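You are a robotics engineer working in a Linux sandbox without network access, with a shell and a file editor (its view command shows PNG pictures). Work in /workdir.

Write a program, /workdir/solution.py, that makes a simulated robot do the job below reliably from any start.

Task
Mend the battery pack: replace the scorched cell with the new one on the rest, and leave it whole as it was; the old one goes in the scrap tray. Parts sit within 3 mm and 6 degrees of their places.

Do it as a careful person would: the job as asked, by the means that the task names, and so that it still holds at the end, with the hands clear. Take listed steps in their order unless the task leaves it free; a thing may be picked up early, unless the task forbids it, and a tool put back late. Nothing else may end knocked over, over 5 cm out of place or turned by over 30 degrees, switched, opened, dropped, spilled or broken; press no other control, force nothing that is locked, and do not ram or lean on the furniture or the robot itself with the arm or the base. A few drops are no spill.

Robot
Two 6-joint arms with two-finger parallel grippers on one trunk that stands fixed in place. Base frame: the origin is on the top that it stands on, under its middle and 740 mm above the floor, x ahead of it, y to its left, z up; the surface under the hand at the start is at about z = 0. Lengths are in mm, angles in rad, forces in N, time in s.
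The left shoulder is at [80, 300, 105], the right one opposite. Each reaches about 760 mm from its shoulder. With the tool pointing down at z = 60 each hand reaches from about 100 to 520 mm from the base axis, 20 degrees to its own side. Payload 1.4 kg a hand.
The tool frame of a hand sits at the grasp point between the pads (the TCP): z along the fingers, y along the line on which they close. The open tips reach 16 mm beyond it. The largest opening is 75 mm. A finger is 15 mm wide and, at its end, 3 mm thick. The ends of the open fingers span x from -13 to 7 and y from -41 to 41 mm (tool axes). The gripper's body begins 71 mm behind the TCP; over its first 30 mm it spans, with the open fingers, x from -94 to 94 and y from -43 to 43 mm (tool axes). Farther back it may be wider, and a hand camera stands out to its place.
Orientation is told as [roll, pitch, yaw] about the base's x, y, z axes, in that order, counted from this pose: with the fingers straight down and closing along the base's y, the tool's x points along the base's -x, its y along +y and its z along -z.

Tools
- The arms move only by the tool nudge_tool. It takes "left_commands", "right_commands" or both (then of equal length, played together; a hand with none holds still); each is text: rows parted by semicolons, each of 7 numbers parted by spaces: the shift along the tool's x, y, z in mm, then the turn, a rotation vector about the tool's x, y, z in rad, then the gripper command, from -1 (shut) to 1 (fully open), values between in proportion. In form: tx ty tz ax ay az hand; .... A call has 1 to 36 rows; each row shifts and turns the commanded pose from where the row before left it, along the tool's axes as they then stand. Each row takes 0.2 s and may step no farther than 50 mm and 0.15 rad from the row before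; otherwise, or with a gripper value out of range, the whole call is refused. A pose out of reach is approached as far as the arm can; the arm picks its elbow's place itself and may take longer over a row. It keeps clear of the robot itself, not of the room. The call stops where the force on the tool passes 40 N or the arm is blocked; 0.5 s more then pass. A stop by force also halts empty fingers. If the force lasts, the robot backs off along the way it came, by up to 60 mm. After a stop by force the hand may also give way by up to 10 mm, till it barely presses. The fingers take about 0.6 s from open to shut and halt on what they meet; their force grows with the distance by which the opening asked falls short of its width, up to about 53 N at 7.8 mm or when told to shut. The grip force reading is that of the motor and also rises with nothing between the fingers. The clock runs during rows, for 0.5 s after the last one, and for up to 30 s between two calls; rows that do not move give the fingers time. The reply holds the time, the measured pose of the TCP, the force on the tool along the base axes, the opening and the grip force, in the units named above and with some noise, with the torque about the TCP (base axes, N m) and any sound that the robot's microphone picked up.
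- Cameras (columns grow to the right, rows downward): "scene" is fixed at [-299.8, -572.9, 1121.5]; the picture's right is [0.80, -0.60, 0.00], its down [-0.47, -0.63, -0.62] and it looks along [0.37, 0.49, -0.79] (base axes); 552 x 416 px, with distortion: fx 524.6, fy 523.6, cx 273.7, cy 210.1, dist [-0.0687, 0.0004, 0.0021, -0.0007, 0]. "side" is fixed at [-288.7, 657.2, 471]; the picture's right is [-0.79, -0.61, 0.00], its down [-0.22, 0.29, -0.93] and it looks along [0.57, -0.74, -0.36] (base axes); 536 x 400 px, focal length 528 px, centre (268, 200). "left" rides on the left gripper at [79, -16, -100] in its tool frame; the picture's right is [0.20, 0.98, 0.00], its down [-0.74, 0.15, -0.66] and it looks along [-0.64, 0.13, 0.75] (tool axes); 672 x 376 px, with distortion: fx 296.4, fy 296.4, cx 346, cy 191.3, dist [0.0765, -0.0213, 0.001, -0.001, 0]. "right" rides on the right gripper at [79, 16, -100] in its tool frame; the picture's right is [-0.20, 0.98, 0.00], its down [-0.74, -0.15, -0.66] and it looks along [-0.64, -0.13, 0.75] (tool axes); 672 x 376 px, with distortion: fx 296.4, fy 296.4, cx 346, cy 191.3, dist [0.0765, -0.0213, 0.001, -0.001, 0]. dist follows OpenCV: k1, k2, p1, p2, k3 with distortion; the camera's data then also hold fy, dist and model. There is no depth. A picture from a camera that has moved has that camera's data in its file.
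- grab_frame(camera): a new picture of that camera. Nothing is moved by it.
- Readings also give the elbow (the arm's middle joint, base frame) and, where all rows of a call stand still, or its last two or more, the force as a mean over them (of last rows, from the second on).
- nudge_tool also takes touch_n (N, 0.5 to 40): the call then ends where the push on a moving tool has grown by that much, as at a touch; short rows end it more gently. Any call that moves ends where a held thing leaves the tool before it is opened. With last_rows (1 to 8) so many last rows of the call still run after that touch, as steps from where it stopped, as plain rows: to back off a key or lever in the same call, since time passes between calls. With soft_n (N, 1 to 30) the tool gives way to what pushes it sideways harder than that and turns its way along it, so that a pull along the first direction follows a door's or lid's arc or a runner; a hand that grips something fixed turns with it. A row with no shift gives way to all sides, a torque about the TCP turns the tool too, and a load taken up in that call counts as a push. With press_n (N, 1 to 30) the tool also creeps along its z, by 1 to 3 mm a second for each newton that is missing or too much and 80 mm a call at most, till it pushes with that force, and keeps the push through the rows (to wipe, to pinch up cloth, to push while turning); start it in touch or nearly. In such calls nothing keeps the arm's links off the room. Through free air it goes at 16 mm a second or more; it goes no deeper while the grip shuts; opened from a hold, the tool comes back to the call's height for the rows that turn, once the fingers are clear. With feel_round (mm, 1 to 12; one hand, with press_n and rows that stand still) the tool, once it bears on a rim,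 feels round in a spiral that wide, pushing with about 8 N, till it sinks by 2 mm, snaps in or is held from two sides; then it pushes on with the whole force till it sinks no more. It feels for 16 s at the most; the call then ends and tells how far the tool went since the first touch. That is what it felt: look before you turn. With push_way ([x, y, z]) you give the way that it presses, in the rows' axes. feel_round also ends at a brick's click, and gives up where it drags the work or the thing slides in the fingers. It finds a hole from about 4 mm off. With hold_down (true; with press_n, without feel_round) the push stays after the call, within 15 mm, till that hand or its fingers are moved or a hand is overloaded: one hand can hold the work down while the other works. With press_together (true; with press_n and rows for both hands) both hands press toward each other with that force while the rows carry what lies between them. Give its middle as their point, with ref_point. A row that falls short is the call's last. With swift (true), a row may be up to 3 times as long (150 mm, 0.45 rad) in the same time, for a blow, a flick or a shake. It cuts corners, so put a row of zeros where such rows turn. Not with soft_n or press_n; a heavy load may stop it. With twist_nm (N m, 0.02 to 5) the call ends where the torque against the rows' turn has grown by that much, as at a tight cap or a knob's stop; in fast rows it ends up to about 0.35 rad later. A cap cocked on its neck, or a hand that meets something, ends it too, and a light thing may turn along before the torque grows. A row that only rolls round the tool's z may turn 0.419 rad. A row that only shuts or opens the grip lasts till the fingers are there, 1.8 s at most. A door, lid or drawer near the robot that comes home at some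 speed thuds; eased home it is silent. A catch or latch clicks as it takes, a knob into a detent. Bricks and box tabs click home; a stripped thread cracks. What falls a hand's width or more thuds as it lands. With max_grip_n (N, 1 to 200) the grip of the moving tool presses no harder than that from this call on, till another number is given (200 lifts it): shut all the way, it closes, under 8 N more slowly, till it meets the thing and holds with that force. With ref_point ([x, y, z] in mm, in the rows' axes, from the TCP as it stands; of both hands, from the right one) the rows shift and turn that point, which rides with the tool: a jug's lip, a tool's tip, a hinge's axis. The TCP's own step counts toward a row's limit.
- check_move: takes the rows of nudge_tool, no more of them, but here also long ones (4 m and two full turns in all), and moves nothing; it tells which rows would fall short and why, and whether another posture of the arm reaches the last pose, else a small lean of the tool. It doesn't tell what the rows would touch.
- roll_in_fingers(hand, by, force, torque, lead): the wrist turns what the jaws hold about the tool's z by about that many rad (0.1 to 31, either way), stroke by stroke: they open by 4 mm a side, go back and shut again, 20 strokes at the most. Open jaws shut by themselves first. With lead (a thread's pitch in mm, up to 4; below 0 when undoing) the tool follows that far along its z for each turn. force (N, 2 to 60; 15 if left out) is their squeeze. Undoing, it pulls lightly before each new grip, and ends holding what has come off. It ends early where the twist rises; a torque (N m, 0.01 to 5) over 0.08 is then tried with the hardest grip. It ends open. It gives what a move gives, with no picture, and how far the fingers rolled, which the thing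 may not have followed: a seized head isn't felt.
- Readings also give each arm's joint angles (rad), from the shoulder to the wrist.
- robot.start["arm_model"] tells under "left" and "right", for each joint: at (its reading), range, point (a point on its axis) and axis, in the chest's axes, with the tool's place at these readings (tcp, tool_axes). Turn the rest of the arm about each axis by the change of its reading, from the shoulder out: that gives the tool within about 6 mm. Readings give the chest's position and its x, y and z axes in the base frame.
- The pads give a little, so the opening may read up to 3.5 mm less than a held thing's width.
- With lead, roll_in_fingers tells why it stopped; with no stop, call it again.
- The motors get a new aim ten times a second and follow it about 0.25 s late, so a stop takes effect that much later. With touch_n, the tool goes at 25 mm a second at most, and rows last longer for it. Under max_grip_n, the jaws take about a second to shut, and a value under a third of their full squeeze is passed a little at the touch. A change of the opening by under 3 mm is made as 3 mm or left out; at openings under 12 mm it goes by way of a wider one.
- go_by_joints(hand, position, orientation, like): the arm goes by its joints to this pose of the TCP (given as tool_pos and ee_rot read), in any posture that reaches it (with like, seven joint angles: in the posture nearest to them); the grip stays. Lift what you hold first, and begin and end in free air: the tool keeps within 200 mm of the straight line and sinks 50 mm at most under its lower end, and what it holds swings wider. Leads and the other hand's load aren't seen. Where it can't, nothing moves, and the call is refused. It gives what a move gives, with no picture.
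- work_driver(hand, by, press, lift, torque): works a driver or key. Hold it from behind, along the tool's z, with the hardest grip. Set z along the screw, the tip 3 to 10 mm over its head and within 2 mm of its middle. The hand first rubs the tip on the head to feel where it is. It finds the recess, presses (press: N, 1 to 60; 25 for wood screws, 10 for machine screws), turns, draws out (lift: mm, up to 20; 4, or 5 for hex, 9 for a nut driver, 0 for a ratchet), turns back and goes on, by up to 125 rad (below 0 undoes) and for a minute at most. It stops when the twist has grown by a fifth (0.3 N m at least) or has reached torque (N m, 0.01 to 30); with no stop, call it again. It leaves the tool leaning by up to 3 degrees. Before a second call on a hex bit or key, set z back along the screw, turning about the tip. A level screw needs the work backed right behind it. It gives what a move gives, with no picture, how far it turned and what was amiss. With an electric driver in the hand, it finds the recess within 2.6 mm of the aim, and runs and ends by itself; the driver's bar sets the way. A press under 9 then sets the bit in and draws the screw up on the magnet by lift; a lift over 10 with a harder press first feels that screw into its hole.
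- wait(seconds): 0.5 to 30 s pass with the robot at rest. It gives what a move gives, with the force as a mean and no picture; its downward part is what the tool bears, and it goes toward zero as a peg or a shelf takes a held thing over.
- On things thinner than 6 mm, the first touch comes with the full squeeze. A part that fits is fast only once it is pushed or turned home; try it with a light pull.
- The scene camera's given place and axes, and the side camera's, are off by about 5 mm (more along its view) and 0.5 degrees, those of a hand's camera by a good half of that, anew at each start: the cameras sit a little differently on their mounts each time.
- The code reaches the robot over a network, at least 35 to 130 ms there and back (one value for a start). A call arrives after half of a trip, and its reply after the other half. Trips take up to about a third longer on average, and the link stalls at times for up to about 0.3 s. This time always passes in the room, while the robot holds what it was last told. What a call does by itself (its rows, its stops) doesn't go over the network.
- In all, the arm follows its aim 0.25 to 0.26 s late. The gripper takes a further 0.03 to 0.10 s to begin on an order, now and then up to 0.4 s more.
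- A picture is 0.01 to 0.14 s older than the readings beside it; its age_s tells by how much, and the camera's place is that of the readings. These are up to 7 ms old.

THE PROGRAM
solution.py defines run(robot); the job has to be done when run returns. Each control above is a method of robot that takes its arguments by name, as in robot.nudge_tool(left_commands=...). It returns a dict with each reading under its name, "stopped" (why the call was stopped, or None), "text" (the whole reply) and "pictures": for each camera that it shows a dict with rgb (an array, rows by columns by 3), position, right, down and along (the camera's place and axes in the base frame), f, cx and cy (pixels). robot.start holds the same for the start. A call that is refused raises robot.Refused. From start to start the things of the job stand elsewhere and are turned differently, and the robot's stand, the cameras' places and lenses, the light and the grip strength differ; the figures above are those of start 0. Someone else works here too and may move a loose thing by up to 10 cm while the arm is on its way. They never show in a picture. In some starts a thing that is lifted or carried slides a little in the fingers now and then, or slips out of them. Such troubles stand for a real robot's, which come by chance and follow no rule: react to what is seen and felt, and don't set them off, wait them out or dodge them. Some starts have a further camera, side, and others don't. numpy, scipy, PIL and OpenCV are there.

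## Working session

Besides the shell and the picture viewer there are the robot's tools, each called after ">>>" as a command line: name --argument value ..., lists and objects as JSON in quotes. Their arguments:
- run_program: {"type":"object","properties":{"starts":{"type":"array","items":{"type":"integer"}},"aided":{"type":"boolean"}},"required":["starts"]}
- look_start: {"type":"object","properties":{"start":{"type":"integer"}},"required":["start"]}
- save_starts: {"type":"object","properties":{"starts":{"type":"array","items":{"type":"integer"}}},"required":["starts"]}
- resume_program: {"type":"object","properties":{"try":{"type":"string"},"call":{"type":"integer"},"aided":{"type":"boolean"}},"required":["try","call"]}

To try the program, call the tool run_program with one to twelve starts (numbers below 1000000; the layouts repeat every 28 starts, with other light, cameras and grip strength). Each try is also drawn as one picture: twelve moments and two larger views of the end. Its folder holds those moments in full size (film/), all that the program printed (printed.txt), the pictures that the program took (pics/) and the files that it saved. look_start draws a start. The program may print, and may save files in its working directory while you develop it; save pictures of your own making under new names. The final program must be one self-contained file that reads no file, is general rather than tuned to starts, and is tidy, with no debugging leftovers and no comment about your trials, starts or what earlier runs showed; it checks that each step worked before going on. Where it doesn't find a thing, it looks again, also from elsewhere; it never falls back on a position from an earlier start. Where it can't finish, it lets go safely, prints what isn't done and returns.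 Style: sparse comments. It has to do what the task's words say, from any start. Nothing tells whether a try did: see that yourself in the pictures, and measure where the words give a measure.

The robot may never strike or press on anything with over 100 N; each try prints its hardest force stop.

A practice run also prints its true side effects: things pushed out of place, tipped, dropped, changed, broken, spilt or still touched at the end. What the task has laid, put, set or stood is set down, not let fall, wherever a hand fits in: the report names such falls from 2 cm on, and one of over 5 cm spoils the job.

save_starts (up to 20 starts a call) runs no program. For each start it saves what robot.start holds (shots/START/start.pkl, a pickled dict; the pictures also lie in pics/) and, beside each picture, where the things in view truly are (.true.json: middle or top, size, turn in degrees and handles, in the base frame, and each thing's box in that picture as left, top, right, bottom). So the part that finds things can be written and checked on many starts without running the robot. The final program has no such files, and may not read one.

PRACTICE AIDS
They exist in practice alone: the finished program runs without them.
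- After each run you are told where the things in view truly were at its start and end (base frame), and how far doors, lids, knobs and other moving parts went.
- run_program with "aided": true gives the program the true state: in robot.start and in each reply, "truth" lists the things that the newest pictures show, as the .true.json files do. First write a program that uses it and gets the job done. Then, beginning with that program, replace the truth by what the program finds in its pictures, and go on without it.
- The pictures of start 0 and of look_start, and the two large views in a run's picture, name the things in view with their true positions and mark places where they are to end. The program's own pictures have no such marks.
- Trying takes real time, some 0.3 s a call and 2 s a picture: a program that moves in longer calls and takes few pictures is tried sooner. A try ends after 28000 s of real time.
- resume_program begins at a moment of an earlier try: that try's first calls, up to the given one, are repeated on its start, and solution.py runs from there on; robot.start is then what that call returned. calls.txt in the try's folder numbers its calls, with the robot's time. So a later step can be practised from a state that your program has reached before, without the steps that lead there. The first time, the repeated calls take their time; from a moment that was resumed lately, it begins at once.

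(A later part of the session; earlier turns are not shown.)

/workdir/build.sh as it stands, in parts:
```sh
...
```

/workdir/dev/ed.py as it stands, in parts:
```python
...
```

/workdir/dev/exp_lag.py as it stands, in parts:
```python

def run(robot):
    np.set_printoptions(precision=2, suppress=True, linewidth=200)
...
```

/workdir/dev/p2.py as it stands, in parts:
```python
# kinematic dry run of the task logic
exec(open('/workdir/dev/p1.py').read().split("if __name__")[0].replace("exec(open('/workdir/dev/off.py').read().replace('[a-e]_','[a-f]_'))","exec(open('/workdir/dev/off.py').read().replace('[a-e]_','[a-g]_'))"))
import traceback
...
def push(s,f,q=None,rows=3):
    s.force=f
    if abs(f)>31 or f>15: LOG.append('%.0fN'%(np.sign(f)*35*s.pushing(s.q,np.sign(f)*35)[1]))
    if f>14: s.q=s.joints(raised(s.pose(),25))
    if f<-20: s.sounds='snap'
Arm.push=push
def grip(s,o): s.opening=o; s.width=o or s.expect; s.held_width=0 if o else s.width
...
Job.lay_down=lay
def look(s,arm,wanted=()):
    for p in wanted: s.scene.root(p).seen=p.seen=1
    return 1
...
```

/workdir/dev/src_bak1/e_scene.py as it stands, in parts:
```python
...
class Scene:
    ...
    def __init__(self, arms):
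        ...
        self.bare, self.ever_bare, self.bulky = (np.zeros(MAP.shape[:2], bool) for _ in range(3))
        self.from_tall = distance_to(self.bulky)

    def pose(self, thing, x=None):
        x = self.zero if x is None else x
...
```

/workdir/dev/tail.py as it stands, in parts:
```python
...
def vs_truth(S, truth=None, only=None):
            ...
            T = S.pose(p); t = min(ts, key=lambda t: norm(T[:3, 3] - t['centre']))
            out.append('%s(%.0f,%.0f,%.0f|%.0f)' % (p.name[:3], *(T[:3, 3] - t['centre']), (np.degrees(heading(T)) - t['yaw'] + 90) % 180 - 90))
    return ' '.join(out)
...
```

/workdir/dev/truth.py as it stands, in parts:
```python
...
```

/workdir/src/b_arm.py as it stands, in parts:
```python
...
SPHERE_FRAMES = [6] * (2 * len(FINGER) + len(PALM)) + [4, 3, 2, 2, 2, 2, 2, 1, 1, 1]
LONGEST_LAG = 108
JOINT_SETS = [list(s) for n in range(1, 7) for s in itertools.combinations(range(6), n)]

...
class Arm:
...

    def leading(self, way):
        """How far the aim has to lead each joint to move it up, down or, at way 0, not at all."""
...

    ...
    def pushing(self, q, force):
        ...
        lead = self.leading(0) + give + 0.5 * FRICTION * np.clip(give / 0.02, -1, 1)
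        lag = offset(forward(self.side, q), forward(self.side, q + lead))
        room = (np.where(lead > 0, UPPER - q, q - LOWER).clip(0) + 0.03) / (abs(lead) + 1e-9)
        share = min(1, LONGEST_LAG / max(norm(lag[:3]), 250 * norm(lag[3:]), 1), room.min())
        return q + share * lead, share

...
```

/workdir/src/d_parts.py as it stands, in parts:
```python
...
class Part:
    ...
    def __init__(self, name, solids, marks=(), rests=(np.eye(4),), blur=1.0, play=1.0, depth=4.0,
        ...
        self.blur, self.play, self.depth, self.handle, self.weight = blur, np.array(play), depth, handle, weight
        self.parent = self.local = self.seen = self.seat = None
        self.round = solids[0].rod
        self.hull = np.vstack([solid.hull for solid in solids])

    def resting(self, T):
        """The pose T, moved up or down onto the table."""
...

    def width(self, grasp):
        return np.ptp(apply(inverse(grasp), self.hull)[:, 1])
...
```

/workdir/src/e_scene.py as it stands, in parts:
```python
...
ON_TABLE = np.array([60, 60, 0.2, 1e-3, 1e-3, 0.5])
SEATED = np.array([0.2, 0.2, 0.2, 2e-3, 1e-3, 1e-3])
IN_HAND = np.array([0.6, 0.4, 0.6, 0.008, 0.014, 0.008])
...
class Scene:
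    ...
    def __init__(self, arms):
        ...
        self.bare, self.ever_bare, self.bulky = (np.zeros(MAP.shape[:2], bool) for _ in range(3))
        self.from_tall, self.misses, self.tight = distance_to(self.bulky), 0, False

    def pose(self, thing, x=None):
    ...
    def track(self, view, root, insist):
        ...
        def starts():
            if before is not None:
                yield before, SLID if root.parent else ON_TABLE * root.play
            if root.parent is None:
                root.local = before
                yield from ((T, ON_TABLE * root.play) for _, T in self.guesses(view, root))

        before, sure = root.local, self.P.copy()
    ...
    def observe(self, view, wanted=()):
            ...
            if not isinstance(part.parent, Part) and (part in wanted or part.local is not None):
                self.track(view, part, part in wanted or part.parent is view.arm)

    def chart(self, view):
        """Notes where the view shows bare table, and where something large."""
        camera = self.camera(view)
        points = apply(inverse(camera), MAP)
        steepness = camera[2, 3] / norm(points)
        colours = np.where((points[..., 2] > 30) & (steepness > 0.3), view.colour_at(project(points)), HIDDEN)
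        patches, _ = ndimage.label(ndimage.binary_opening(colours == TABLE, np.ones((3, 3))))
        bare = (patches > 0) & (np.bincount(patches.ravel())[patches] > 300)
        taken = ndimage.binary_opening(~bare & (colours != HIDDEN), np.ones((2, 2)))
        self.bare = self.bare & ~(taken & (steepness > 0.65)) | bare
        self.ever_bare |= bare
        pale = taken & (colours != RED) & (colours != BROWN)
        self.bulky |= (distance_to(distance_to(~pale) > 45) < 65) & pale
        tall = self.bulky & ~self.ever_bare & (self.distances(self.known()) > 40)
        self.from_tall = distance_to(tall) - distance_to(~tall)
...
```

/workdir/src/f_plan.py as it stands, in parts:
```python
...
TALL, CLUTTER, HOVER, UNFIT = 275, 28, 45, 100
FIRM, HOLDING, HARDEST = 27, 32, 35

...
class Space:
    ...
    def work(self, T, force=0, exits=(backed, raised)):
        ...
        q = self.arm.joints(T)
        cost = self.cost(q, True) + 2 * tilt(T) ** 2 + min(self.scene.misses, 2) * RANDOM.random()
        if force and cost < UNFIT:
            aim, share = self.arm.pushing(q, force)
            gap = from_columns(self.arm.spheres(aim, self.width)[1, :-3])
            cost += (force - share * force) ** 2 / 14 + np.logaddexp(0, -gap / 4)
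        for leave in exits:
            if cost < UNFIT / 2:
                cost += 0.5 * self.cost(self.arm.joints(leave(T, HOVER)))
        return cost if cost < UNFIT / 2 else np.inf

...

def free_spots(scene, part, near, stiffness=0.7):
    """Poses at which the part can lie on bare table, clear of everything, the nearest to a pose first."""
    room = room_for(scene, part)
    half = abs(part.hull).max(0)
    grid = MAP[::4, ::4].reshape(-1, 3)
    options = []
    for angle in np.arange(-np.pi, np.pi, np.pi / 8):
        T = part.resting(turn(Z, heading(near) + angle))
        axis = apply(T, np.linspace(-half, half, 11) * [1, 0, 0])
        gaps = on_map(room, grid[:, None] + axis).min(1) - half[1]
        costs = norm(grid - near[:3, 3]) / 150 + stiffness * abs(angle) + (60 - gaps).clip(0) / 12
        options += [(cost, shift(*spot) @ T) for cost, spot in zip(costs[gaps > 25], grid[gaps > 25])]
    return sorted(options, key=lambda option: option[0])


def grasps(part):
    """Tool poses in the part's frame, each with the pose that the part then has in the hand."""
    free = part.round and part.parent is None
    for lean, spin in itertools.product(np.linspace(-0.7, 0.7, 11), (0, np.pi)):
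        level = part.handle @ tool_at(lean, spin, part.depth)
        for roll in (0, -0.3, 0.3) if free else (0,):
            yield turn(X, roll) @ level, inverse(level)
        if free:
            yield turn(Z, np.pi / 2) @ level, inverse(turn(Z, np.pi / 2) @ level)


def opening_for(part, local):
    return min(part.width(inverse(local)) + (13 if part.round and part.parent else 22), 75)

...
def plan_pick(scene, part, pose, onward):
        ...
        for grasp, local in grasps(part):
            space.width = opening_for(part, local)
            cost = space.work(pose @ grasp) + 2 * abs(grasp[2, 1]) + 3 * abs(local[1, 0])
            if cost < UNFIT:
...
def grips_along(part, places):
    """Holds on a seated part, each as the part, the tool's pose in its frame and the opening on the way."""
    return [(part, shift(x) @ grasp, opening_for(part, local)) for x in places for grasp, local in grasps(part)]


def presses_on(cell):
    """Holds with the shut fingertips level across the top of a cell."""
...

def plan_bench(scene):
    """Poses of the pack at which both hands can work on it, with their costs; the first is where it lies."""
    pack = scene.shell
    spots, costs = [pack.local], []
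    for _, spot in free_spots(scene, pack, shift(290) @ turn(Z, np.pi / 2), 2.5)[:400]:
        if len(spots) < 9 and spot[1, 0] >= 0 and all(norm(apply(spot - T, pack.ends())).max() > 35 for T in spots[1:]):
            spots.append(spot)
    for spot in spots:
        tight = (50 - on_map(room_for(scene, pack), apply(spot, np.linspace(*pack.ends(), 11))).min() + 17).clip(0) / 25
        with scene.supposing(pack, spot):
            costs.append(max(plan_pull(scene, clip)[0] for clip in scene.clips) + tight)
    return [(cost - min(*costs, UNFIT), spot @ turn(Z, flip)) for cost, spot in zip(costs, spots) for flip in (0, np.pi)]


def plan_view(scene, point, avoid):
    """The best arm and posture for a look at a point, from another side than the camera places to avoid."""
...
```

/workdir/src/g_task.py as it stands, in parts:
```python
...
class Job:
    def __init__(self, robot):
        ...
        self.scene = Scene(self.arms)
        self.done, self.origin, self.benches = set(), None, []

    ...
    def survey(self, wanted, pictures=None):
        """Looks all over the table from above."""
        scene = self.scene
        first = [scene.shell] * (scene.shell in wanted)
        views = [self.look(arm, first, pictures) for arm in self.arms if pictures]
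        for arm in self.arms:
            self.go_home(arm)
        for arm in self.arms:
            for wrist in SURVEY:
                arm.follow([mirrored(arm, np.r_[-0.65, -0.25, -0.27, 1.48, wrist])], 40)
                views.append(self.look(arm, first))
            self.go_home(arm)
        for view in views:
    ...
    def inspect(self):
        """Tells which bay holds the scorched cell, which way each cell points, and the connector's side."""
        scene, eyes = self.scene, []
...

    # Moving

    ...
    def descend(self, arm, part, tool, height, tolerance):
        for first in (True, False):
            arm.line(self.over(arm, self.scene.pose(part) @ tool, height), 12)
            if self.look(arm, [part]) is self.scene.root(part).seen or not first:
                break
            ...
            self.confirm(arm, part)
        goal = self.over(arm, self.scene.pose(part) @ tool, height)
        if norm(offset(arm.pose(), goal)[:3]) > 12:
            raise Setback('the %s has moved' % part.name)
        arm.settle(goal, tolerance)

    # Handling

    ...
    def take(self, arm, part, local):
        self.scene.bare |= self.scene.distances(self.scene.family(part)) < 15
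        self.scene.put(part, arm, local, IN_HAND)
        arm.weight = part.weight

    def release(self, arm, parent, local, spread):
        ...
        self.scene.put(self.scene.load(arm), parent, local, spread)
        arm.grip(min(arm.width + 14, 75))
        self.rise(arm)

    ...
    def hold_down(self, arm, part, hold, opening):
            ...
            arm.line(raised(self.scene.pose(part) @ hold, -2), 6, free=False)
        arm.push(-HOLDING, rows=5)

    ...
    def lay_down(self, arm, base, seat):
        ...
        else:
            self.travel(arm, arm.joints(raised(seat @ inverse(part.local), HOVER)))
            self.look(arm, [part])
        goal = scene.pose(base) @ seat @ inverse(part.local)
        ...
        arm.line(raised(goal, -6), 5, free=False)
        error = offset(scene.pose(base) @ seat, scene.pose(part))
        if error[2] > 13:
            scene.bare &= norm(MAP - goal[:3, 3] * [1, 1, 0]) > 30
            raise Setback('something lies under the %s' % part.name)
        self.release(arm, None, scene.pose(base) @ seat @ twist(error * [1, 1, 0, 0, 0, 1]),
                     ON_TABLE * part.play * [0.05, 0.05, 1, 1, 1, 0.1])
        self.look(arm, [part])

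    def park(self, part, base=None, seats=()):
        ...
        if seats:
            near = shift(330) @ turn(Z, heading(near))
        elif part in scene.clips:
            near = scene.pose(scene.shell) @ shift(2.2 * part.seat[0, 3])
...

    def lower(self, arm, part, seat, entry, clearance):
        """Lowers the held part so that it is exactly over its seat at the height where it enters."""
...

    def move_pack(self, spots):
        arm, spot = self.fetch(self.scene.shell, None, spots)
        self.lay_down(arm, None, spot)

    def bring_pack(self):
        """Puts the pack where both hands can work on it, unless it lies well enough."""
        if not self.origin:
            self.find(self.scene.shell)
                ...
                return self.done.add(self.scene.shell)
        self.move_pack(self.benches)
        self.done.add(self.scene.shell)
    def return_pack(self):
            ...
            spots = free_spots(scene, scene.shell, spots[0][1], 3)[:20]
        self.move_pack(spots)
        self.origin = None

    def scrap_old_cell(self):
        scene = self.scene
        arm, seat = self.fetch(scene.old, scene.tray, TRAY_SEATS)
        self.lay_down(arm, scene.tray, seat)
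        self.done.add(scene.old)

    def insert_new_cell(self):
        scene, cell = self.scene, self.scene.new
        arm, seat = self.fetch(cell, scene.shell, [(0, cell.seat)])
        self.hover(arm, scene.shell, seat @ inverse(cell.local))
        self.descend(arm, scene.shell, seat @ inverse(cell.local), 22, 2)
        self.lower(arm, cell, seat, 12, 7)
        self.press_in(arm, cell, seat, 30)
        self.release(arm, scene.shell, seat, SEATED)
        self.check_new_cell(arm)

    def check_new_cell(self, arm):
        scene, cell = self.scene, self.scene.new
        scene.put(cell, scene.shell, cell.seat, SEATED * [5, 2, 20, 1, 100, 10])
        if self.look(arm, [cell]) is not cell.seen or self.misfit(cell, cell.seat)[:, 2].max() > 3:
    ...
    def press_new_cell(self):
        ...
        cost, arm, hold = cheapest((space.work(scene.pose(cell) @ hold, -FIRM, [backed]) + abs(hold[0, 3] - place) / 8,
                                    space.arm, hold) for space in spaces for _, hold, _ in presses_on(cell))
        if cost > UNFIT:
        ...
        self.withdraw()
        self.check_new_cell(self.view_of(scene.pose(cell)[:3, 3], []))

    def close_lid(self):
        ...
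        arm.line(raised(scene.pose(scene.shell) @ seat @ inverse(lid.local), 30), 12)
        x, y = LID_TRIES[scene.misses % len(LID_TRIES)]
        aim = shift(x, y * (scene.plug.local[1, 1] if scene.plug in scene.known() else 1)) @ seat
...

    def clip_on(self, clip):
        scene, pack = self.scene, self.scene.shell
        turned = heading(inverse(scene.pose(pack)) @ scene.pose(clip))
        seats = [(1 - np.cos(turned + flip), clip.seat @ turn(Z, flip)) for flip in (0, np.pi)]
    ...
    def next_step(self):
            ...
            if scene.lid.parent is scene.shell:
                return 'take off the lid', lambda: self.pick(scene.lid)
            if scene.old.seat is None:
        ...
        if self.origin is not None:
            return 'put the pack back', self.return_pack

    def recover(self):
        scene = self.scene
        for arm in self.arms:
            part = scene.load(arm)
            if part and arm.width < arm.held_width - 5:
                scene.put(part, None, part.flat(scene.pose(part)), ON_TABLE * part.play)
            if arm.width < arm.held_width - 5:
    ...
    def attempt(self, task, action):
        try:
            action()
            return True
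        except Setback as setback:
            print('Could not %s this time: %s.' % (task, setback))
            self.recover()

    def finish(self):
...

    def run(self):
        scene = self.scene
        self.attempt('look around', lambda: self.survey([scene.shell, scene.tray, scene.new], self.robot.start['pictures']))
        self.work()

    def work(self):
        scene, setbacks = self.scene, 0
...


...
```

View /workdir/v/a.png

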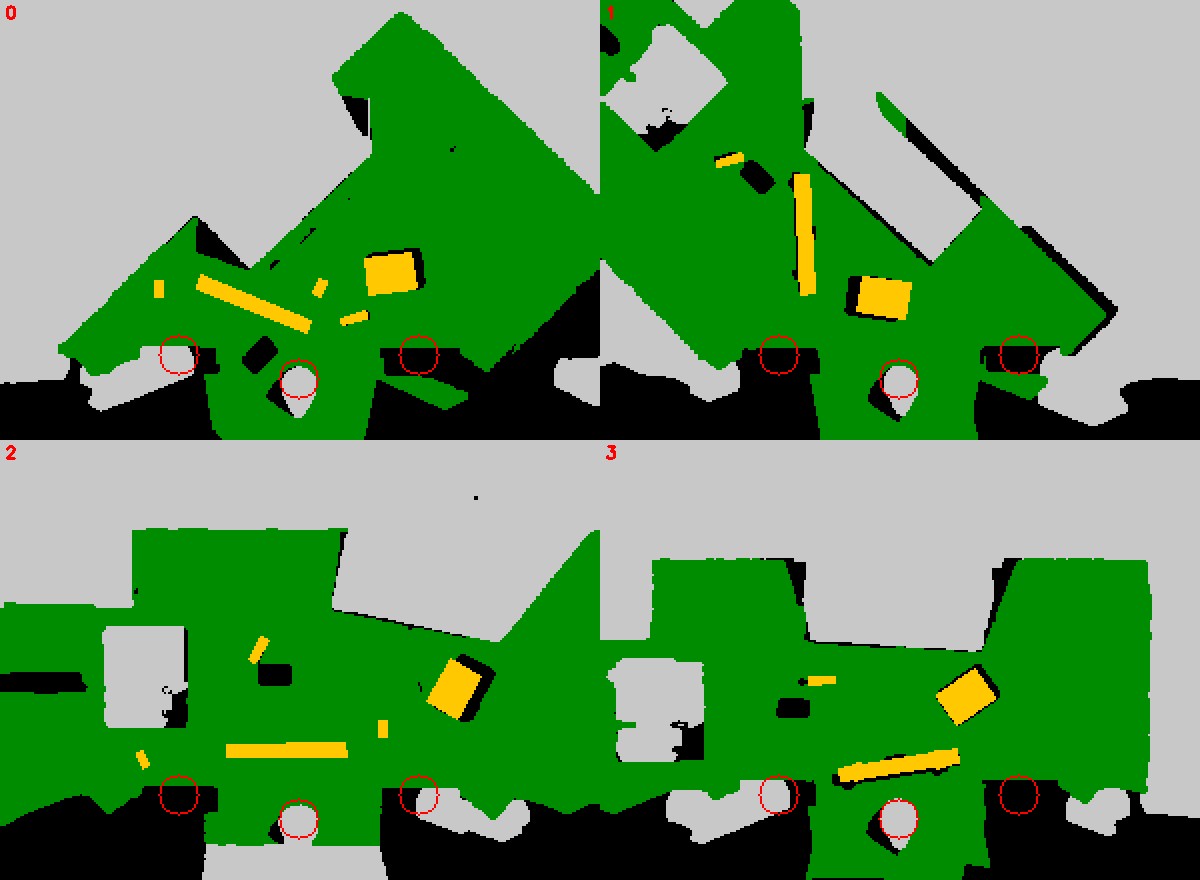

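```bash
cd /workdir && cat > /tmp/e.py <<'E'
exec(open('/workdir/dev/ed.py').read())
# ---- arm
sub('b', "LONGEST_LAG = 108\n", "# The robot counts an arm as blocked that lags much farther behind its aim than this.\nLONGEST_LAG, WIDEST_LAG = 104, np.repeat([0.172, 0.33], 3)\n")
sub('b', """        lag = offset(forward(self.side, q), forward(self.side, q + lead))
        room = (np.where(lead > 0, UPPER - q, q - LOWER).clip(0) + 0.03) / (abs(lead) + 1e-9)
        share = min(1, LONGEST_LAG / max(norm(lag[:3]), 250 * norm(lag[3:]), 1), room.min())
""", """        lag = norm(apply(forward(self.side, q + lead) - forward(self.side, q), [0, 0, -60]))
        room = np.minimum(np.where(lead > 0, UPPER - q, q - LOWER).clip(0) + 0.03, WIDEST_LAG)
        share = 1 / max(1, lag / LONGEST_LAG, (abs(lead) / room).max())
""")
sub('b', """    def leading(self, way):""", """    def let_go(self):
        \"\"\"Opens the fingers, but not so far that they wedge themselves between walls.\"\"\"
        width = self.width
        self.grip(min(width + 14, 75))
        if self.width < self.opening - 2:
            self.grip((width + self.width) / 2 + 0.7)

    def leading(self, way):""")
sub('g', "        arm.grip(min(arm.width + 14, 75))\n        self.rise(arm)", "        arm.let_go()\n        self.rise(arm)")
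sub('g', "                arm.grip(min(arm.width + 14, 75))\n", "                arm.let_go()\n")
# ---- shunning
sub('e', "        self.from_tall, self.misses, self.tight = distance_to(self.bulky), 0, False\n",
 "        self.from_tall = distance_to(self.bulky)\n        self.plug_votes, self.tight, self.target, self.failed = 0, False, None, []\n")
sub('f', """        cost = self.cost(q, True) + 2 * tilt(T) ** 2 + min(self.scene.misses, 2) * RANDOM.random()
        if force and cost < UNFIT:
            aim, share = self.arm.pushing(q, force)
            gap = from_columns(self.arm.spheres(aim, self.width)[1, :-3])
            cost += (force - share * force) ** 2 / 14 + np.logaddexp(0, -gap / 4)
""", """        cost = self.cost(q, True) + 2 * tilt(T) ** 2
        for arm, failed in self.scene.failed:
            cost += 3 * (arm is self.arm) * np.exp(-norm(offset(failed, T) / np.repeat([60, 0.25], 3)))
        if force and cost < UNFIT:
            allowed = np.clip(force, -HARDEST, HARDEST)
            aim, share = self.arm.pushing(q, allowed)
            gap = from_columns(self.arm.spheres(aim, self.width)[1, :-3])
            cost += min((force - share * allowed) ** 2 / 14, 20) + np.logaddexp(0, -gap / 4)
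""")
sub('f', "FIRM, HOLDING, HARDEST = 27, 32, 35", "FIRM, HARDEST = 27, 35")
sub('g', "arm.push(-HOLDING, rows=5)", "arm.push(-HARDEST, rows=5)")
between('f', "def presses_on(cell):", "def plan_bench", '''def presses_on(part, places):
    """Holds with the shut fingertips level across the top of a seated part."""
    top = part.hull[:, 2].max()
    return [(part, shift(x, 0, top) @ turn(Z, spin) @ turn(X, roll) @ tool_at(), 0) for x in places
            for roll in np.linspace(-0.5, 0.5, 7) for spin in (-1.9, -1.57, -1.2, 1.2, 1.57, 1.9)]


def holds_near(scene, seat):
    """Ways to hold the pack down against a pull at the seat, each with the push that it takes for each newton."""
    if scene.lid.parent is scene.shell:
        places = np.sign(seat) * np.arange(0, 66, 13)
        holds = grips_along(scene.lid, places) + presses_on(scene.lid, places)
    else:
        holds = [hold for cell in scene.cells
                 for hold in grips_along(cell, (-13, 0, 13)) + presses_on(cell, range(-20, 21, 10))]
    for part, hold, opening in holds:
        place = apply(part.local @ hold, [0, 0, 12])[0]
        leverage = (148 + np.sign(seat - place) * seat) / (148 + np.sign(seat - place) * place)
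        if leverage < 2 and (part.local @ hold)[0, 2] * np.sign(seat - place) > -0.1:
            yield leverage, (part, hold, opening)


def plan_pull(scene, part, onward=lambda arm, local: 0):
    """The arm and grasp that pull a part out of the pack, and how the other hand holds the pack down."""
    options, force = [], FIRM + 5 * scene.tight
    for puller in scene.arms:
        space, pulls, swept = Space(scene, puller, 0, scene.shell, alone=True), [], []
        for grasp, local in grasps(part):
            space.width = opening_for(part, grasp)
            cost = space.work(scene.pose(part) @ grasp, force)
            if cost < UNFIT:
                pulls.append((cost + onward(puller, local), puller, grasp, local))
                swept.append(space.swept(scene.pose(part) @ grasp, 0.85 * force))
        space, swept = Space(scene, puller.other, 0, scene.shell, alone=True), np.array(swept)
        for leverage, hold in holds_near(scene, part.local[0, 3]) if pulls else ():
            held, tool, space.width = hold
            cost = space.work(scene.pose(held) @ tool, 5 - force * leverage, [backed])
            if cost + min(pull[0] for pull in pulls) < min(cheapest(options)[0], UNFIT):
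                cost += leverage - 1 + (space.width == 0) * (2 if held.round else 0.5)
                near = crowding(apart(swept, space.swept(scene.pose(held) @ tool)))
                options = [cheapest(options + [(cost + pull[0] + 2 * n, *pull[1:], hold)
                                               for pull, n in zip(pulls, near)])]
    return cheapest(options)


''')
sub('f', """def opening_for(part, local):
    return min(part.width(inverse(local)) + (13 if part.round and part.parent else 22), 75)""",
"""def opening_for(part, grasp):
    narrow = part.round and (part.parent or abs(grasp[2, 1]) > 0.1)
    return min(part.width(grasp) + (13 if narrow else 22), 75)""")
sub('f', "space.width = opening_for(part, local)", "space.width = opening_for(part, grasp)", 0)
sub('f', "opening_for(part, local)) for x in places for grasp, local in grasps(part)]", "opening_for(part, grasp)) for x in places for grasp, _ in grasps(part)]")
sub('g', "opening_for(part, local)", "opening_for(part, grasp)", 0)
sub('f', "2 * abs(grasp[2, 1])", "4 * abs(grasp[2, 1])")
sub('g', "for _, hold, _ in presses_on(cell))", "for _, hold, _ in presses_on(cell, range(-20, 21, 10)))")
sub('f', "    grid = MAP[::4, ::4].reshape(-1, 3)\n", "    grid = MAP[MAP[:, 0, 0] > 90][::4, ::4].reshape(-1, 3)\n")
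# ---- connector
sub('e', """                self.track(view, part, part in wanted or part.parent is view.arm)
""", """                self.track(view, part, part in wanted or part.parent is view.arm)
        if self.shell.seen is view and self.plug.local is None:
            self.seek_plug(view)

    def shares(self, view, xs, ys, z):
        \"\"\"The share of each colour in a level patch, given in the pack's frame.\"\"\"
        points = apply(inverse(self.camera(view)) @ self.pose(self.shell), list(itertools.product(xs, ys, [z])))
        return np.bincount(view.colour_at(project(points)), minlength=HIDDEN + 1) / len(points)

    def seek_plug(self, view):
        \"\"\"The connector is on that side of the pack which shows its contacts rather than bare table.\"\"\"
        sides = self.shares(view, range(-15, 16), (23, 26), 9) - self.shares(view, range(-15, 16), (-23, -26), 9)
        self.plug_votes += 2 * sides[YELLOW] - sides[TABLE]
        if abs(self.plug_votes) > 2:
            self.put(self.plug, self.shell, turn(Z, np.pi * (self.plug_votes < 0)), SEATED)
""")
between('g', '        """Tells which bay holds', "    # Moving", '''        """Tells which bay holds the scorched cell, and which way each cell points."""
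        scene, eyes = self.scene, []
        votes = np.zeros((len(BAYS), 3, HIDDEN + 1))
        for x in (0, 70, -70, 0):
            view = self.look(self.view_of(apply(scene.pose(scene.shell), [x, 0, 12]), eyes))
            for i, bay in enumerate(BAYS):
                votes[i] += [scene.shares(view, bay[0, 3] + np.linspace(*span, 8), (-3, 0, 3), 20.5)
                             for span in ((-20, 20), (27, 31), (-31, -27))]
            seen = votes[..., :HIDDEN].sum(2)
            shares = votes / (seen[..., None] + 0.01)
            teal, ways = shares[:, 0, TEAL], shares[:, 1, RED] - shares[:, 2, RED]
            if seen.min() > 0.5 and (teal < 0.3).sum() == 1 and abs(ways).min() > 0.3:
                for cell, i in zip([scene.old] + scene.cells, np.argsort(teal)):
                    cell.seat = BAYS[i] @ turn(Z, np.pi * (ways[i] < 0))
                    scene.put(cell, scene.shell, cell.seat, SEATED * [4, 1, 1, 1, 1, 1])
                scene.new.seat = scene.old.seat
                return scene.track(view, scene.shell, True)
        raise Setback('the scorched cell was not made out')

''')
# ---- hover / descend
sub('g', """        scene = self.scene
        high = arm.joints(""", """        scene = self.scene
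        scene.target = arm, scene.pose(part) @ tool
        high = arm.joints(""")
between('g', "        goal = self.over(arm, self.scene.pose(part) @ tool, height)\n        if norm(offset(arm.pose(), goal)", "    # Handling", """        goal = self.over(arm, self.scene.pose(part) @ tool, height)
        if norm((goal - before)[:3, 3]) > 12:
            raise Setback('the %s has moved' % part.name)
        arm.settle(goal, tolerance)

""")
sub('g', """            arm.line(self.over(arm, self.scene.pose(part) @ tool, height), 12)
            if self.look(""", """            before = self.over(arm, self.scene.pose(part) @ tool, height)
            arm.line(before, 12)
            if self.look(""")
sub('g', """            self.travel(arm, arm.joints(raised(seat @ inverse(part.local), HOVER)))
""", """            scene.target = arm, seat @ inverse(part.local)
            self.travel(arm, arm.joints(raised(seat @ inverse(part.local), HOVER)))
""")
sub('g', """        try:
            action()
            return True
        except Setback as setback:
            print('Could not %s this time: %s.' % (task, setback))
""", """        scene = self.scene
        scene.target = None
        try:
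            action()
            scene.failed, self.misses = [], 0
        except Setback as setback:
            print('Could not %s this time: %s.' % (task, setback))
            scene.failed += [scene.target] if scene.target else []
            self.misses += 1
""")
sub('g', "self.done, self.origin, self.benches = set(), None, []", "self.done, self.origin, self.benches, self.misses = set(), None, [], 0")
sub('g', "LID_TRIES[scene.misses % len(LID_TRIES)]", "LID_TRIES[self.misses % len(LID_TRIES)]")
between('g', "    def run(self):", "def run(robot)", '''    def run(self):
        wanted = [self.scene.shell, self.scene.tray, self.scene.new]
        self.attempt('look around', lambda: self.survey(wanted, self.robot.start['pictures']))
        self.work()

    def work(self):
        setbacks = 0
        while (step := self.next_step()) and self.misses < 8 and setbacks < 30:
            self.attempt(*step)
            setbacks += self.misses > 0
        self.finish()
        print('Not done: %s, and all that follows.' % step[0] if step else 'The pack is mended.')


''')
# ---- new cell check from the side
sub('g', "        self.check_new_cell(arm)\n", "        self.check_new_cell()\n")
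sub('g', "        self.check_new_cell(self.view_of(scene.pose(cell)[:3, 3], []))\n", "        self.check_new_cell()\n")
sub('g', """    def check_new_cell(self, arm):
        scene, cell = self.scene, self.scene.new
""", """    def check_new_cell(self):
        \"\"\"Measures the height of the cell's ends from the side.\"\"\"
        scene, cell = self.scene, self.scene.new
        lengthwise = apply(scene.pose(cell), [(x, 0, 140) for x in range(-150, 151, 75)])
        arm = self.view_of(scene.pose(cell)[:3, 3], list(lengthwise))
""")
E
python3 /tmp/e.py && ./build.sh && sed -n 1,60p dev/p1.py
```

```text
1901 solution.py
# offline reach test from the truth
exec(open('/workdir/dev/off.py').read().replace('[a-e]_','[a-f]_'))
def flat(t,z=0): return shift(t['centre'][0],t['centre'][1],z)@turn(Z,np.radians(t['yaw']))
def fake(s):
    R=Fake(start(s)); arms=[Arm(R,'left',1),Arm(R,'right',-1)]; arms[0].other,arms[1].other=arms[::-1]
    for a in arms: a.q=mirrored(a,HOME)
    S=Scene(arms); t=truth(s)
    S.put(S.shell,None,flat(t['battery lid'][0]),SEATED); S.put(S.tray,None,flat(t['scrap tray'][0]),SEATED); S.put(S.new,None,flat(t['cell'][0],t['cell'][0]['centre'][2]),SEATED)
    tall=norm(MAP)<60
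    for l in t.get('leaflet',[]):
        p=apply(inverse(flat(l)),MAP); tall|=(abs(p[...,0])<215)&(p[...,1]>-100)&(p[...,1]<400)
    S.from_tall=distance_to(tall)-distance_to(~tall); S.bare=~tall&(MAP[...,0]>0)&(MAP[...,0]<700)&(abs(MAP[...,1])<480)
    for a in (1,-1): S.bare&=norm(MAP-[60,300*a,0])>120
    for r in t.get('rest',[]): p=apply(inverse(flat(r)),MAP); S.bare&=~((abs(p[...,0])<45)&(abs(p[...,1])<30))
    return S
def ang(T): 
    z=T[:3,2]; return '(%+.0f,%+.0f)'%(np.degrees(np.arctan2(-z[0],-z[2])),np.degrees(np.arcsin(z[1])))
if __name__=='__main__':
  for s in eval(sys.argv[1]):
    S=fake(s); t0=time.time(); out=[]
    def pull(part,spots):
        r=cheapest(plan_pull(S,part,a,spots,lambda a,l:0) for a in S.arms)
        if len(r)==1: return 'NONE'
        c,a,g,l,h=r; return '%.1f %s%s d%.0f%s'%(c,a.name[0],ang(g),abs((h@shift(-2,0,16))[0,3]-part.local[0,3]),ang(h))
    for c in S.clips: out.append(pull(c,[(-85,85,25)]))
    for c in S.clips:
        out.append('%.1f'%min(plan_place(S,a,c,l,S.shell,[(0,c.seat)])[0] for a in S.arms for g,l in grasps(c)))
    for c in S.clips: c.local=c.parent=None
    out.append('lid %.1f'%plan_pick(S,S.lid,S.pose(S.lid),lambda a,l:0)[0]); S.lid.local=S.lid.parent=None
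    print(s,' | '.join(out),'%.1fs'%(time.time()-t0)); out=[]
    for b in BAYS:
        S.put(S.old,S.shell,b,SEATED)
        out.append(pull(S.old,[(o[0,3]-23,o[0,3]+23,21) for o in BAYS if o is not b]))
    print('    ',' | '.join(out)); out=[]
    for b in BAYS:
      for f in (0,np.pi):
        r=plan_pick(S,S.new,S.pose(S.new),lambda a,l:min(plan_place(S,a,S.new,l,S.shell,[(0,b@turn(Z,f))])[0],20)); out.append('%.1f'%r[0])
    print('     new',' '.join(out),r[1].name if len(r)>1 else '',ang(r[2]) if len(r)>1 else '')
```

```bash
cd /workdir && cat > /tmp/e.py <<'E'
exec(open('/workdir/dev/ed.py').read())
between('d', "    def resting(self, T):", "    def width(self", '''    def lowest(self, T):
        return apply(T, self.hull)[:, 2].min()

    def resting(self, T):
        """The pose T, moved up or down onto the table."""
        return raised(T, -self.lowest(T))

    def flat(self, T):
        """The pose T, tipped onto the nearest face and laid on the table."""
        up = T[:3, abs(T[2, :3]).argmax()]
        tip = Rotation.align_vectors([0, 0, np.sign(up[2])], up)[0].as_rotvec()
        return self.resting(shift(*T[:3, 3]) @ twist(np.r_[0, 0, 0, tip]) @ shift(*-T[:3, 3]) @ T)

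''')
between('f', "def free_spots(", "def grasps(", '''def free_spots(scene, part, near, stiffness=0.7):
    """Poses at which the part can lie on bare table, clear of everything, the nearest to a pose first."""
    room = room_for(scene, part)
    half = abs(part.hull).max(0)
    grid = MAP[MAP[:, 0, 0] > 90][::4, ::4].reshape(-1, 3)
    options = []
    for angle in np.arange(-np.pi, np.pi, np.pi / 8):
        T = part.resting(turn(Z, heading(near @ part.handle) + angle) @ inverse(part.handle))
        axis = apply(T, np.linspace(-half, half, 11) * [1, 0, 0])
        gaps = on_map(room, grid[:, None] + axis).min(1) - half[1]
        costs = norm(grid - near[:3, 3]) / 150 + stiffness * abs(angle) + (60 - gaps).clip(0) / 12
        options += [(cost, shift(*spot) @ T) for cost, spot in zip(costs[gaps > 25], grid[gaps > 25])]
    return sorted(options, key=lambda option: option[0])


def varied(part, spots, gap, count):
    """The first spots that differ from each other by the gap."""
    chosen, ends = [], np.full((1, 2, 3), np.inf)
    for cost, spot in spots[:4000]:
        placed = apply(spot, part.ends())
        if len(chosen) < count and norm(ends - placed).max(1).min() > gap:
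            chosen.append((cost, spot))
            ends = np.vstack([ends, [placed]])
    return chosen


''')
between('f', "def plan_bench(", "def plan_view(", '''def plan_bench(scene):
    """Poses of the pack at which both hands can work on it, with their costs; the first is where it lies."""
    pack, room, options = scene.shell, room_for(scene, scene.shell), []
    crosswise = [spot for spot in free_spots(scene, pack, shift(270) @ turn(Z, np.pi / 2), 2.5) if spot[1][1, 0] >= 0]
    for _, spot in [(0, pack.local)] + varied(pack, crosswise, 40, 12):
        cramped = (67 - on_map(room, apply(spot, np.linspace(*pack.ends(), 11))).min()).clip(0) / 25
        with scene.supposing(pack, spot):
            options.append((max(plan_pull(scene, clip)[0] for clip in scene.clips) + cramped, spot))
    least = min(cheapest(options)[0], UNFIT)
    return [(cost - least, spot @ turn(Z, flip)) for cost, spot in options for flip in (0, np.pi)]


''')
sub('g', """        error = offset(scene.pose(base) @ seat, scene.pose(part))
        if error[2] > 13:
""", """        floor = part.lowest(goal @ part.local)
        if (scene.pose(part) - goal @ part.local)[2, 3] > 13:
""")
sub('g', """        self.release(arm, None, scene.pose(base) @ seat @ twist(error * [1, 1, 0, 0, 0, 1]),
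                     ON_TABLE * part.play * [0.05, 0.05, 1, 1, 1, 0.1])
""", """        self.release(arm, None, raised(part.flat(scene.pose(part)), floor), LAID)
""")
sub('e', "SEATED = np", "LAID = np.array([3, 3, 0.3, 2e-3, 2e-3, 0.05])\nASKEW = np.array([60, 60, 10, 0.15, 0.15, 0.5])\nSEATED = np")
sub('g', """            near = shift(330) @ turn(Z, heading(near))
""", """            near = shift(*([330, 0, 0] - near[:3, 3])) @ near
""")
sub('g', "scene.put(part, None, part.flat(scene.pose(part)), ON_TABLE * part.play)", "part.dropped = True\n                scene.put(part, None, part.flat(scene.pose(part)), ASKEW)")
sub('d', "self.parent = self.local = self.seen = self.seat = None\n        self.round = solids[0].rod", "self.parent = self.local = self.seen = self.seat = None\n        self.round, self.dropped = solids[0].rod, False")
sub('g', "        self.scene.put(part, arm, local, IN_HAND)\n        arm.weight = part.weight", "        self.scene.put(part, arm, local, IN_HAND)\n        arm.weight, part.dropped = part.weight, False")
sub('e', """            if before is not None:
                yield before, SLID if root.parent else ON_TABLE * root.play
            if root.parent is None:
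                root.local = before
                yield from ((T, ON_TABLE * root.play) for _, T in self.guesses(view, root))
""", """            lying = ASKEW if root.dropped else ON_TABLE * root.play
            if before is not None:
                yield before, SLID if root.parent else lying
            if root.parent is None:
                root.local = before
                yield from ((T, lying) for _, T in self.guesses(view, root))
""")
sub('g', """    def scrap_old_cell(self):""", """    def take_off_lid(self):
        scene, lid = self.scene, self.scene.lid
        self.pick(lid, None, varied(lid, free_spots(scene, lid, scene.pose(lid)), 80, 30))

    def scrap_old_cell(self):""")
sub('g', "return 'take off the lid', lambda: self.pick(scene.lid)", "return 'take off the lid', self.take_off_lid")
sub('g', """    def clip_on(self, clip):
        scene, pack = self.scene, self.scene.shell
""", """    def stand_up(self, clip):
        \"\"\"Gives a fallen clip a quarter turn: the hand takes it leaning one way and sets it down leaning the other.\"\"\"
        scene, pose = self.scene, self.scene.pose(clip)
        axis = pose[:3, 1] if pose[2, 2] < -0.7 else np.cross(pose[:3, 2], [0, 0, 1])
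        clip.handle = inverse(pose) @ raised(shift(*pose[:3, 3]) @ turn(Z, np.arctan2(-axis[0], axis[1])), 3)
        seats = [(cost / 2 + 5 * left, clip.resting(shift(*spot[:3, 3]) @ turn(Z, angle) @ turn(Y, np.pi / 2 - left)
                                                    @ inverse(clip.handle)))
                 for cost, spot in varied(clip, free_spots(scene, clip, pose), 90, 6)
                 for angle in np.arange(12) * np.pi / 6 for left in (0.15, 0.3)]
        self.move(clip, seats)

    def clip_on(self, clip):
        scene, pack = self.scene, self.scene.shell
        if clip.parent is None:
            self.find(clip)
            if scene.pose(clip)[2, 2] < 0.7:
                return self.stand_up(clip)
            clip.handle = np.eye(4)
""")
sub('g', """    # Steps

    def move_pack(self, spots):
        arm, spot = self.fetch(self.scene.shell, None, spots)
        self.lay_down(arm, None, spot)

""", """    # Steps

""")
sub('g', """    def lower(self, arm""", """    def move(self, part, seats, base=None):
        arm, seat = self.fetch(part, base, seats)
        self.lay_down(arm, base, seat)

    def lower(self, arm""")
sub('g', "self.move_pack(self.benches)", "self.move(self.scene.shell, self.benches)")
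sub('g', "self.move_pack(spots)", "self.move(scene.shell, spots)")
between('g', "    def scrap_old_cell(self):", "    def insert_new_cell", '''    def scrap_old_cell(self):
        self.move(self.scene.old, TRAY_SEATS, self.scene.tray)
        self.done.add(self.scene.old)

    def check_tray(self):
        scene = self.scene
        scene.tray.seen = scene.old.seen = None
        self.find(scene.tray)
        self.find(scene.old)
        inside = abs(offset(scene.pose(scene.tray), scene.pose(scene.old))[:3]) < (52, 37, 30)
        if not inside.all():
            self.done.remove(scene.old)
            raise Setback('the scorched cell is not in the tray')
        self.done.add(scene.tray)

''')
sub('g', """            return 'put the pack back', self.return_pack
""", """            return 'put the pack back', self.return_pack
        if scene.old not in self.done:
            return 'lay the scorched cell in the tray', self.scrap_old_cell
        if scene.tray not in self.done:
            return 'check the tray', self.check_tray
""")
E
python3 /tmp/e.py && ./build.sh && python3 -c "import scipy; print(scipy.__version__)" && cat > /tmp/e.py <<'E'
s=open('/workdir/dev/p2.py').read()
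s=s.replace("    if abs(f)>31 or f>15: LOG.append('%.0fN'%(np.sign(f)*35*s.pushing(s.q,np.sign(f)*35)[1]))","    if f<-33 and not s.weight_ or f>15: LOG.append('%.0fN'%(np.sign(f)*35*s.pushing(s.q,np.sign(f)*35)[1]))")
s=s.replace("Arm.push=push","Arm.push=push; Arm.weight_=0\nh0=Job.hold_down\ndef hd(s,arm,part,hold,o):\n    if not o: LOG.append('press%s%s'%(arm.name[0],ang(part.local@hold)))\n    LOG.append('@%.0f'%apply(part.local@hold,[0,0,12])[0]); h0(s,arm,part,hold,o)\nJob.hold_down=hd")
s=s.replace("def look(s,arm,wanted=()):\n","def look(s,arm,wanted=()):\n")
open('/workdir/dev/p2.py','w').write(s)
E
python3 /tmp/e.py; (python3 dev/p2.py "[0,3,5]" > /tmp/a.txt 2>&1 &  python3 dev/p2.py "[9,21,1]" > /tmp/b.txt 2>&1; wait); cat /tmp/a.txt /tmp/b.txt
```

```text
1952 solution.py
1.16.1
The pack is mended.
0 52s cpu, 252s moving pac:l(+8) >195,10|-113 pressr(+18,+6) @-37 -30N cli:l(-24) 28N >375,310|-90 pressl(-29,-0) @24 -35N cli:r(+16) 35N >255,-330|-113 lid:l(-16) >135,70|-112 pressl(-27,+9) @-26 -35N sco:r(+16) 35N >300,-164|156 new:l(+8) lid:l(-16) cli:l(-16) cli:r(+0) pac:l(+8) >128,0|-81
The pack is mended.
3 39s cpu, 309s moving pac:r(-8) >255,-70|90 pressl(+18,+6) @-37 -29N cli:r(-32) 24N >255,-310|90 pressr(-29,+0) @24 -35N cli:l(+16) 35N >255,290|90 [path 0.5s 1.4] lid:r(-8) >355,-210|90 pressr(-29,+0) @23 -35N sco:l(+16) 35N >155,-70|90 sco:r(-8) >494,-271|-35 new:l(-0) >135,-110|-46 new:r(-17,-16) lid:r(-8) cli:r(-0) cli:l(+16) [path 1.3s 1.5] pac:r(-8) >250,-128|-3
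The pack is mended.
5 23s cpu, 234s moving pac:l(+8) >335,190|90 pressl(+27,-10) @-12 -35N cli:r(-8) 29N >175,-110|90 pressr(-27,-9) @64 -16N cli:l(+32) 35N >395,410|135 lid:l(+8) >235,290|68 pressr(-27,-10) @53 -16N sco:l(-32) 35N >218,37|-68 new:l(-0,+17) lid:l(+8) cli:l(+24) cli:l(+0) pac:l(+8) >377,233|-178
The pack is mended.
9 40s cpu, 255s moving pac:l(-8) >215,30|-68 pressr(+29,+0) @-24 -33N cli:l(-16) 35N >255,290|-68 pressl(-18,+7) @24 -32N cli:r(+24) 30N >415,-190|-68 lid:l(-0) >295,10|-68 pressl(-18,+7) @33 -32N sco:r(+24) 30N >278,-229|127 new:r(+8) lid:l(-0) cli:l(-8) cli:r(+8) pac:l(-8) >353,-54|-47
Could not put in the new cell this time: the new cell is out of reach.
Could not put in the new cell this time: there is no place to look from.
Could not put in the new cell this time: there is no place to look from.
Could not put in the new cell this time: there is no place to look from.
Could not put in the new cell this time: there is no place to look from.
Could not put in the new cell this time: there is no place to look from.
Could not put in the new cell this time: there is no place to look from.
Could not put in the new cell this time: there is no place to look from.
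Not done: put in the new cell, and all that follows.
21 37s cpu, 125s moving pac:l(+8) >235,-10|68 pressl(+29,-0) @-24 -35N cli:r(-16) 35N >235,-230|68 pressr(-18,+7) @24 -34N cli:l(+32) 24N >335,210|68 lid:l(+8) >155,50|68 pressl(+29,+0) @-23 -35N sco:r(+16) 35N >350,-98|-175
The pack is mended.
1 59s cpu, 266s moving pac:r(-0) >275,10|90 pressl(+9,-3) @-13 -35N cli:r(-32) 26N >155,-130|112 pressr(-9,-3) @26 -33N cli:l(+32) 27N >375,270|90 lid:l(+0) >435,350|157 [path 0.6s 1.1] pressl(+19,-0) @-13 -35N sco:r(-32) 32N >286,-288|55 new:l(+24) lid:l(+8) [path 0.9s 1.4] cli:r(-8) cli:l(+16) pac:r(-0) >217,-20|-35
```

```bash
cd /workdir && cat > /tmp/e.py <<'E'
exec(open('/workdir/dev/ed.py').read())
sub('f', """    crosswise = [spot for spot in free_spots(scene, pack, shift(270) @ turn(Z, np.pi / 2), 2.5) if spot[1][1, 0] >= 0]
    for _, spot in [(0, pack.local)] + varied(pack, crosswise, 40, 12):
""", """
    def stretch(spot):
        return max(norm(apply(spot, pack.ends() / 4)[:, None, :2] - COLUMNS[1:, :2]).max() - 430, 0) / 25

    spots = [(cost + stretch(spot), spot) for cost, spot in free_spots(scene, pack, shift(270) @ turn(Z, np.pi / 2), 1)
             if spot[1, 0] > -0.01]
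    for _, spot in [(0, pack.local)] + varied(pack, sorted(spots, key=lambda spot: spot[0]), 45, 14):
""")
E
python3 /tmp/e.py; cat > dev/p3.py <<'E'
# attainable pull at the chosen bench
exec(open('/workdir/dev/p1.py').read().split("if __name__")[0].replace("exec(open('/workdir/dev/off.py').read().replace('[a-e]_','[a-f]_'))","exec(open('/workdir/dev/off.py').read().replace('[a-e]_','[a-g]_'))"))
def able(S,part):
    c,*r=plan_pull(S,part)
    if c>UNFIT: return 'NONE'
    a,g,l,(held,h,o)=r; seat=part.local[0,3]; place=apply(held.local@h,[0,0,12])[0]; s=np.sign(seat-place); lev=(148+s*seat)/(148+s*place)
    p=35*a.pushing(a.joints(S.pose(part)@g),35)[1]; hh=35*a.other.pushing(a.other.joints(S.pose(held)@h),-35)[1]
    return '%.0f%s(%.0f)'%(min(p-2,(hh+3)/lev),'g' if o else 'p',c)
for s in eval(sys.argv[1]):
    S=fake(s); t=time.time(); B=plan_bench(S); best=cheapest(B[2:]); spot=B[0][1] if B[0][0]<best[0]+WORTH_MOVING else best[1]; t=time.time()-t
    S.shell.local=spot; out=[able(S,c) for c in S.clips]
    for c in S.clips+[S.lid]: c.local=c.parent=None
    for i in range(4):
        for c,b in zip([S.old]+S.cells,np.roll(BAYS,-i,0)): S.put(c,S.shell,b,SEATED)
        out.append(able(S,S.old))
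    print(s,'%.0fs'%t,'stay' if spot is B[0][1] else '','%.0f,%.0f|%.0f'%(*spot[:2,3],np.degrees(heading(spot))),' '.join(out),flush=True)
E
(python3 dev/p3.py "range(0,28,2)" > /tmp/a.txt 2>&1 &  python3 dev/p3.py "range(1,28,2)" > /tmp/b.txt 2>&1; wait); cat /tmp/a.txt /tmp/b.txt | sort -n
```

```text
Still running in the background as job /tmp/bash_jobs.1000/bce11630bb31 (pid 7927).
```

```bash
cat /tmp/bash_jobs.1000/bce11630bb31/stdout /tmp/bash_jobs.1000/bce11630bb31/stderr
```

```text
0 50s  195,10|68 26p(3) 25p(4) 24p(5) 25p(5) 25p(6) 25p(5)
1 59s  215,-10|68 26p(3) 25p(4) 24p(5) 24p(6) 25p(5) 24p(5)
2 58s  215,50|90 24p(3) 24p(3) 26p(4) 23p(6) 23p(7) 24p(5)
3 31s  255,-70|90 24p(4) 26p(5) 23p(6) 23p(9) 23p(6) 26p(6)
4 48s  235,-50|90 24p(3) 24p(3) 24p(5) 23p(7) 23p(6) 25p(4)
5 21s  155,-130|112 22p(7) 24p(8) 21p(9) 23p(10) 25p(11) 26p(8)
6 47s  235,10|45 24p(3) 25p(4) 25g(4) 25p(5) 25p(5) 24p(5)
7 30s  275,70|90 26p(5) 23p(5) 26p(6) 24p(6) 22p(9) 23p(6)
8 50s  255,30|135 25p(3) 25p(3) 25p(4) 25p(5) 25p(6) 25p(5)
9 38s  195,30|112 25p(3) 23p(6) 25p(5) 25p(7) 23p(7) 23p(7)
10 46s  215,10|135 26p(3) 26p(3) 26p(4) 25p(5) 25p(6) 25g(4)
11 50s  235,30|45 26p(3) 24p(3) 25g(4) 25p(5) 25p(5) 24p(4)
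12 48s  235,-50|90 24p(3) 24p(3) 24p(5) 23p(7) 23p(6) 25p(4)
13 30s  255,110|90 26p(4) 21p(6) 26p(5) 25p(5) 21p(9) 22p(7)
14 39s  215,-70|90 24p(4) 24p(4) 24p(5) 23p(9) 23p(6) 26p(5)
15 35s  175,30|68 26p(4) 24p(4) 24p(5) 25p(5) 24p(7) 23g(5)
16 52s  235,50|45 26p(3) 24p(3) 25g(4) 25p(5) 25p(5) 24p(5)
17 50s  215,-10|135 26p(3) 26p(4) 26p(4) 25p(5) 25p(5) 25g(4)
18 56s  235,-50|90 24p(3) 24p(3) 24p(5) 23p(7) 23p(6) 25p(4)
19 35s  175,-90|23 25p(4) 24p(6) 24g(5) 25p(7) 23g(8) 24p(7)
20 45s  275,10|135 25p(3) 26p(3) 24p(4) 25p(5) 25p(5) 26p(4)
21 47s  255,30|45 26p(3) 24p(3) 26p(4) 25p(5) 25p(5) 24p(5)
22 43s  275,-10|45 26p(3) 24p(3) 26p(4) 25p(5) 25p(5) 25p(4)
23 52s  215,50|90 24p(3) 24p(3) 26p(4) 23p(6) 23p(7) 24p(5)
24 40s  215,50|90 24p(3) 24p(3) 26p(4) 23p(6) 23p(7) 24p(5)
25 48s  275,-10|135 24p(3) 26p(3) 24p(5) 25p(5) 25p(5) 26p(4)
26 45s  235,30|45 26p(3) 24p(3) 25g(4) 25p(5) 25p(5) 24p(4)
27 46s  195,70|157 26p(3) 24p(4) 26p(4) 26p(5) 25p(5) 24g(4)
```

```bash
cd /workdir && sed -i 's/key=lambda spot: spot\[0\]), 45, 14)/key=lambda spot: spot[0]), 50, 10)/' src/f_plan.py && sed -i 's/check_new_cell/check_new_cell stand_up check_tray/' dev/tail.py && ./build.sh && cat > dev/s.sh <<'E'
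#!/bin/bash
# s.sh RUN : setbacks per start
for d in /workdir/runs/$1_start*; do echo "== $(basename $d) $(grep -c . $d/notes.txt)"; grep "STEP\|SETBACK" $d/notes.txt | awk '/STEP/{s=$0; next} {sub(/.*STEP /,"",s); print "   " $0 "  [" s "]"}' | sed 's/  */ /g; s/SETBACK //' | head -${2:-8}; grep -h " pop\| snap" $d/notes.txt | awk '{print $1}' | while read n; do grep "^ *$n .* push" $d/notes.txt | awk '{printf "%s ", $5}'; done; echo; done
E
chmod +x dev/s.sh
```

```text
1957 solution.py
```

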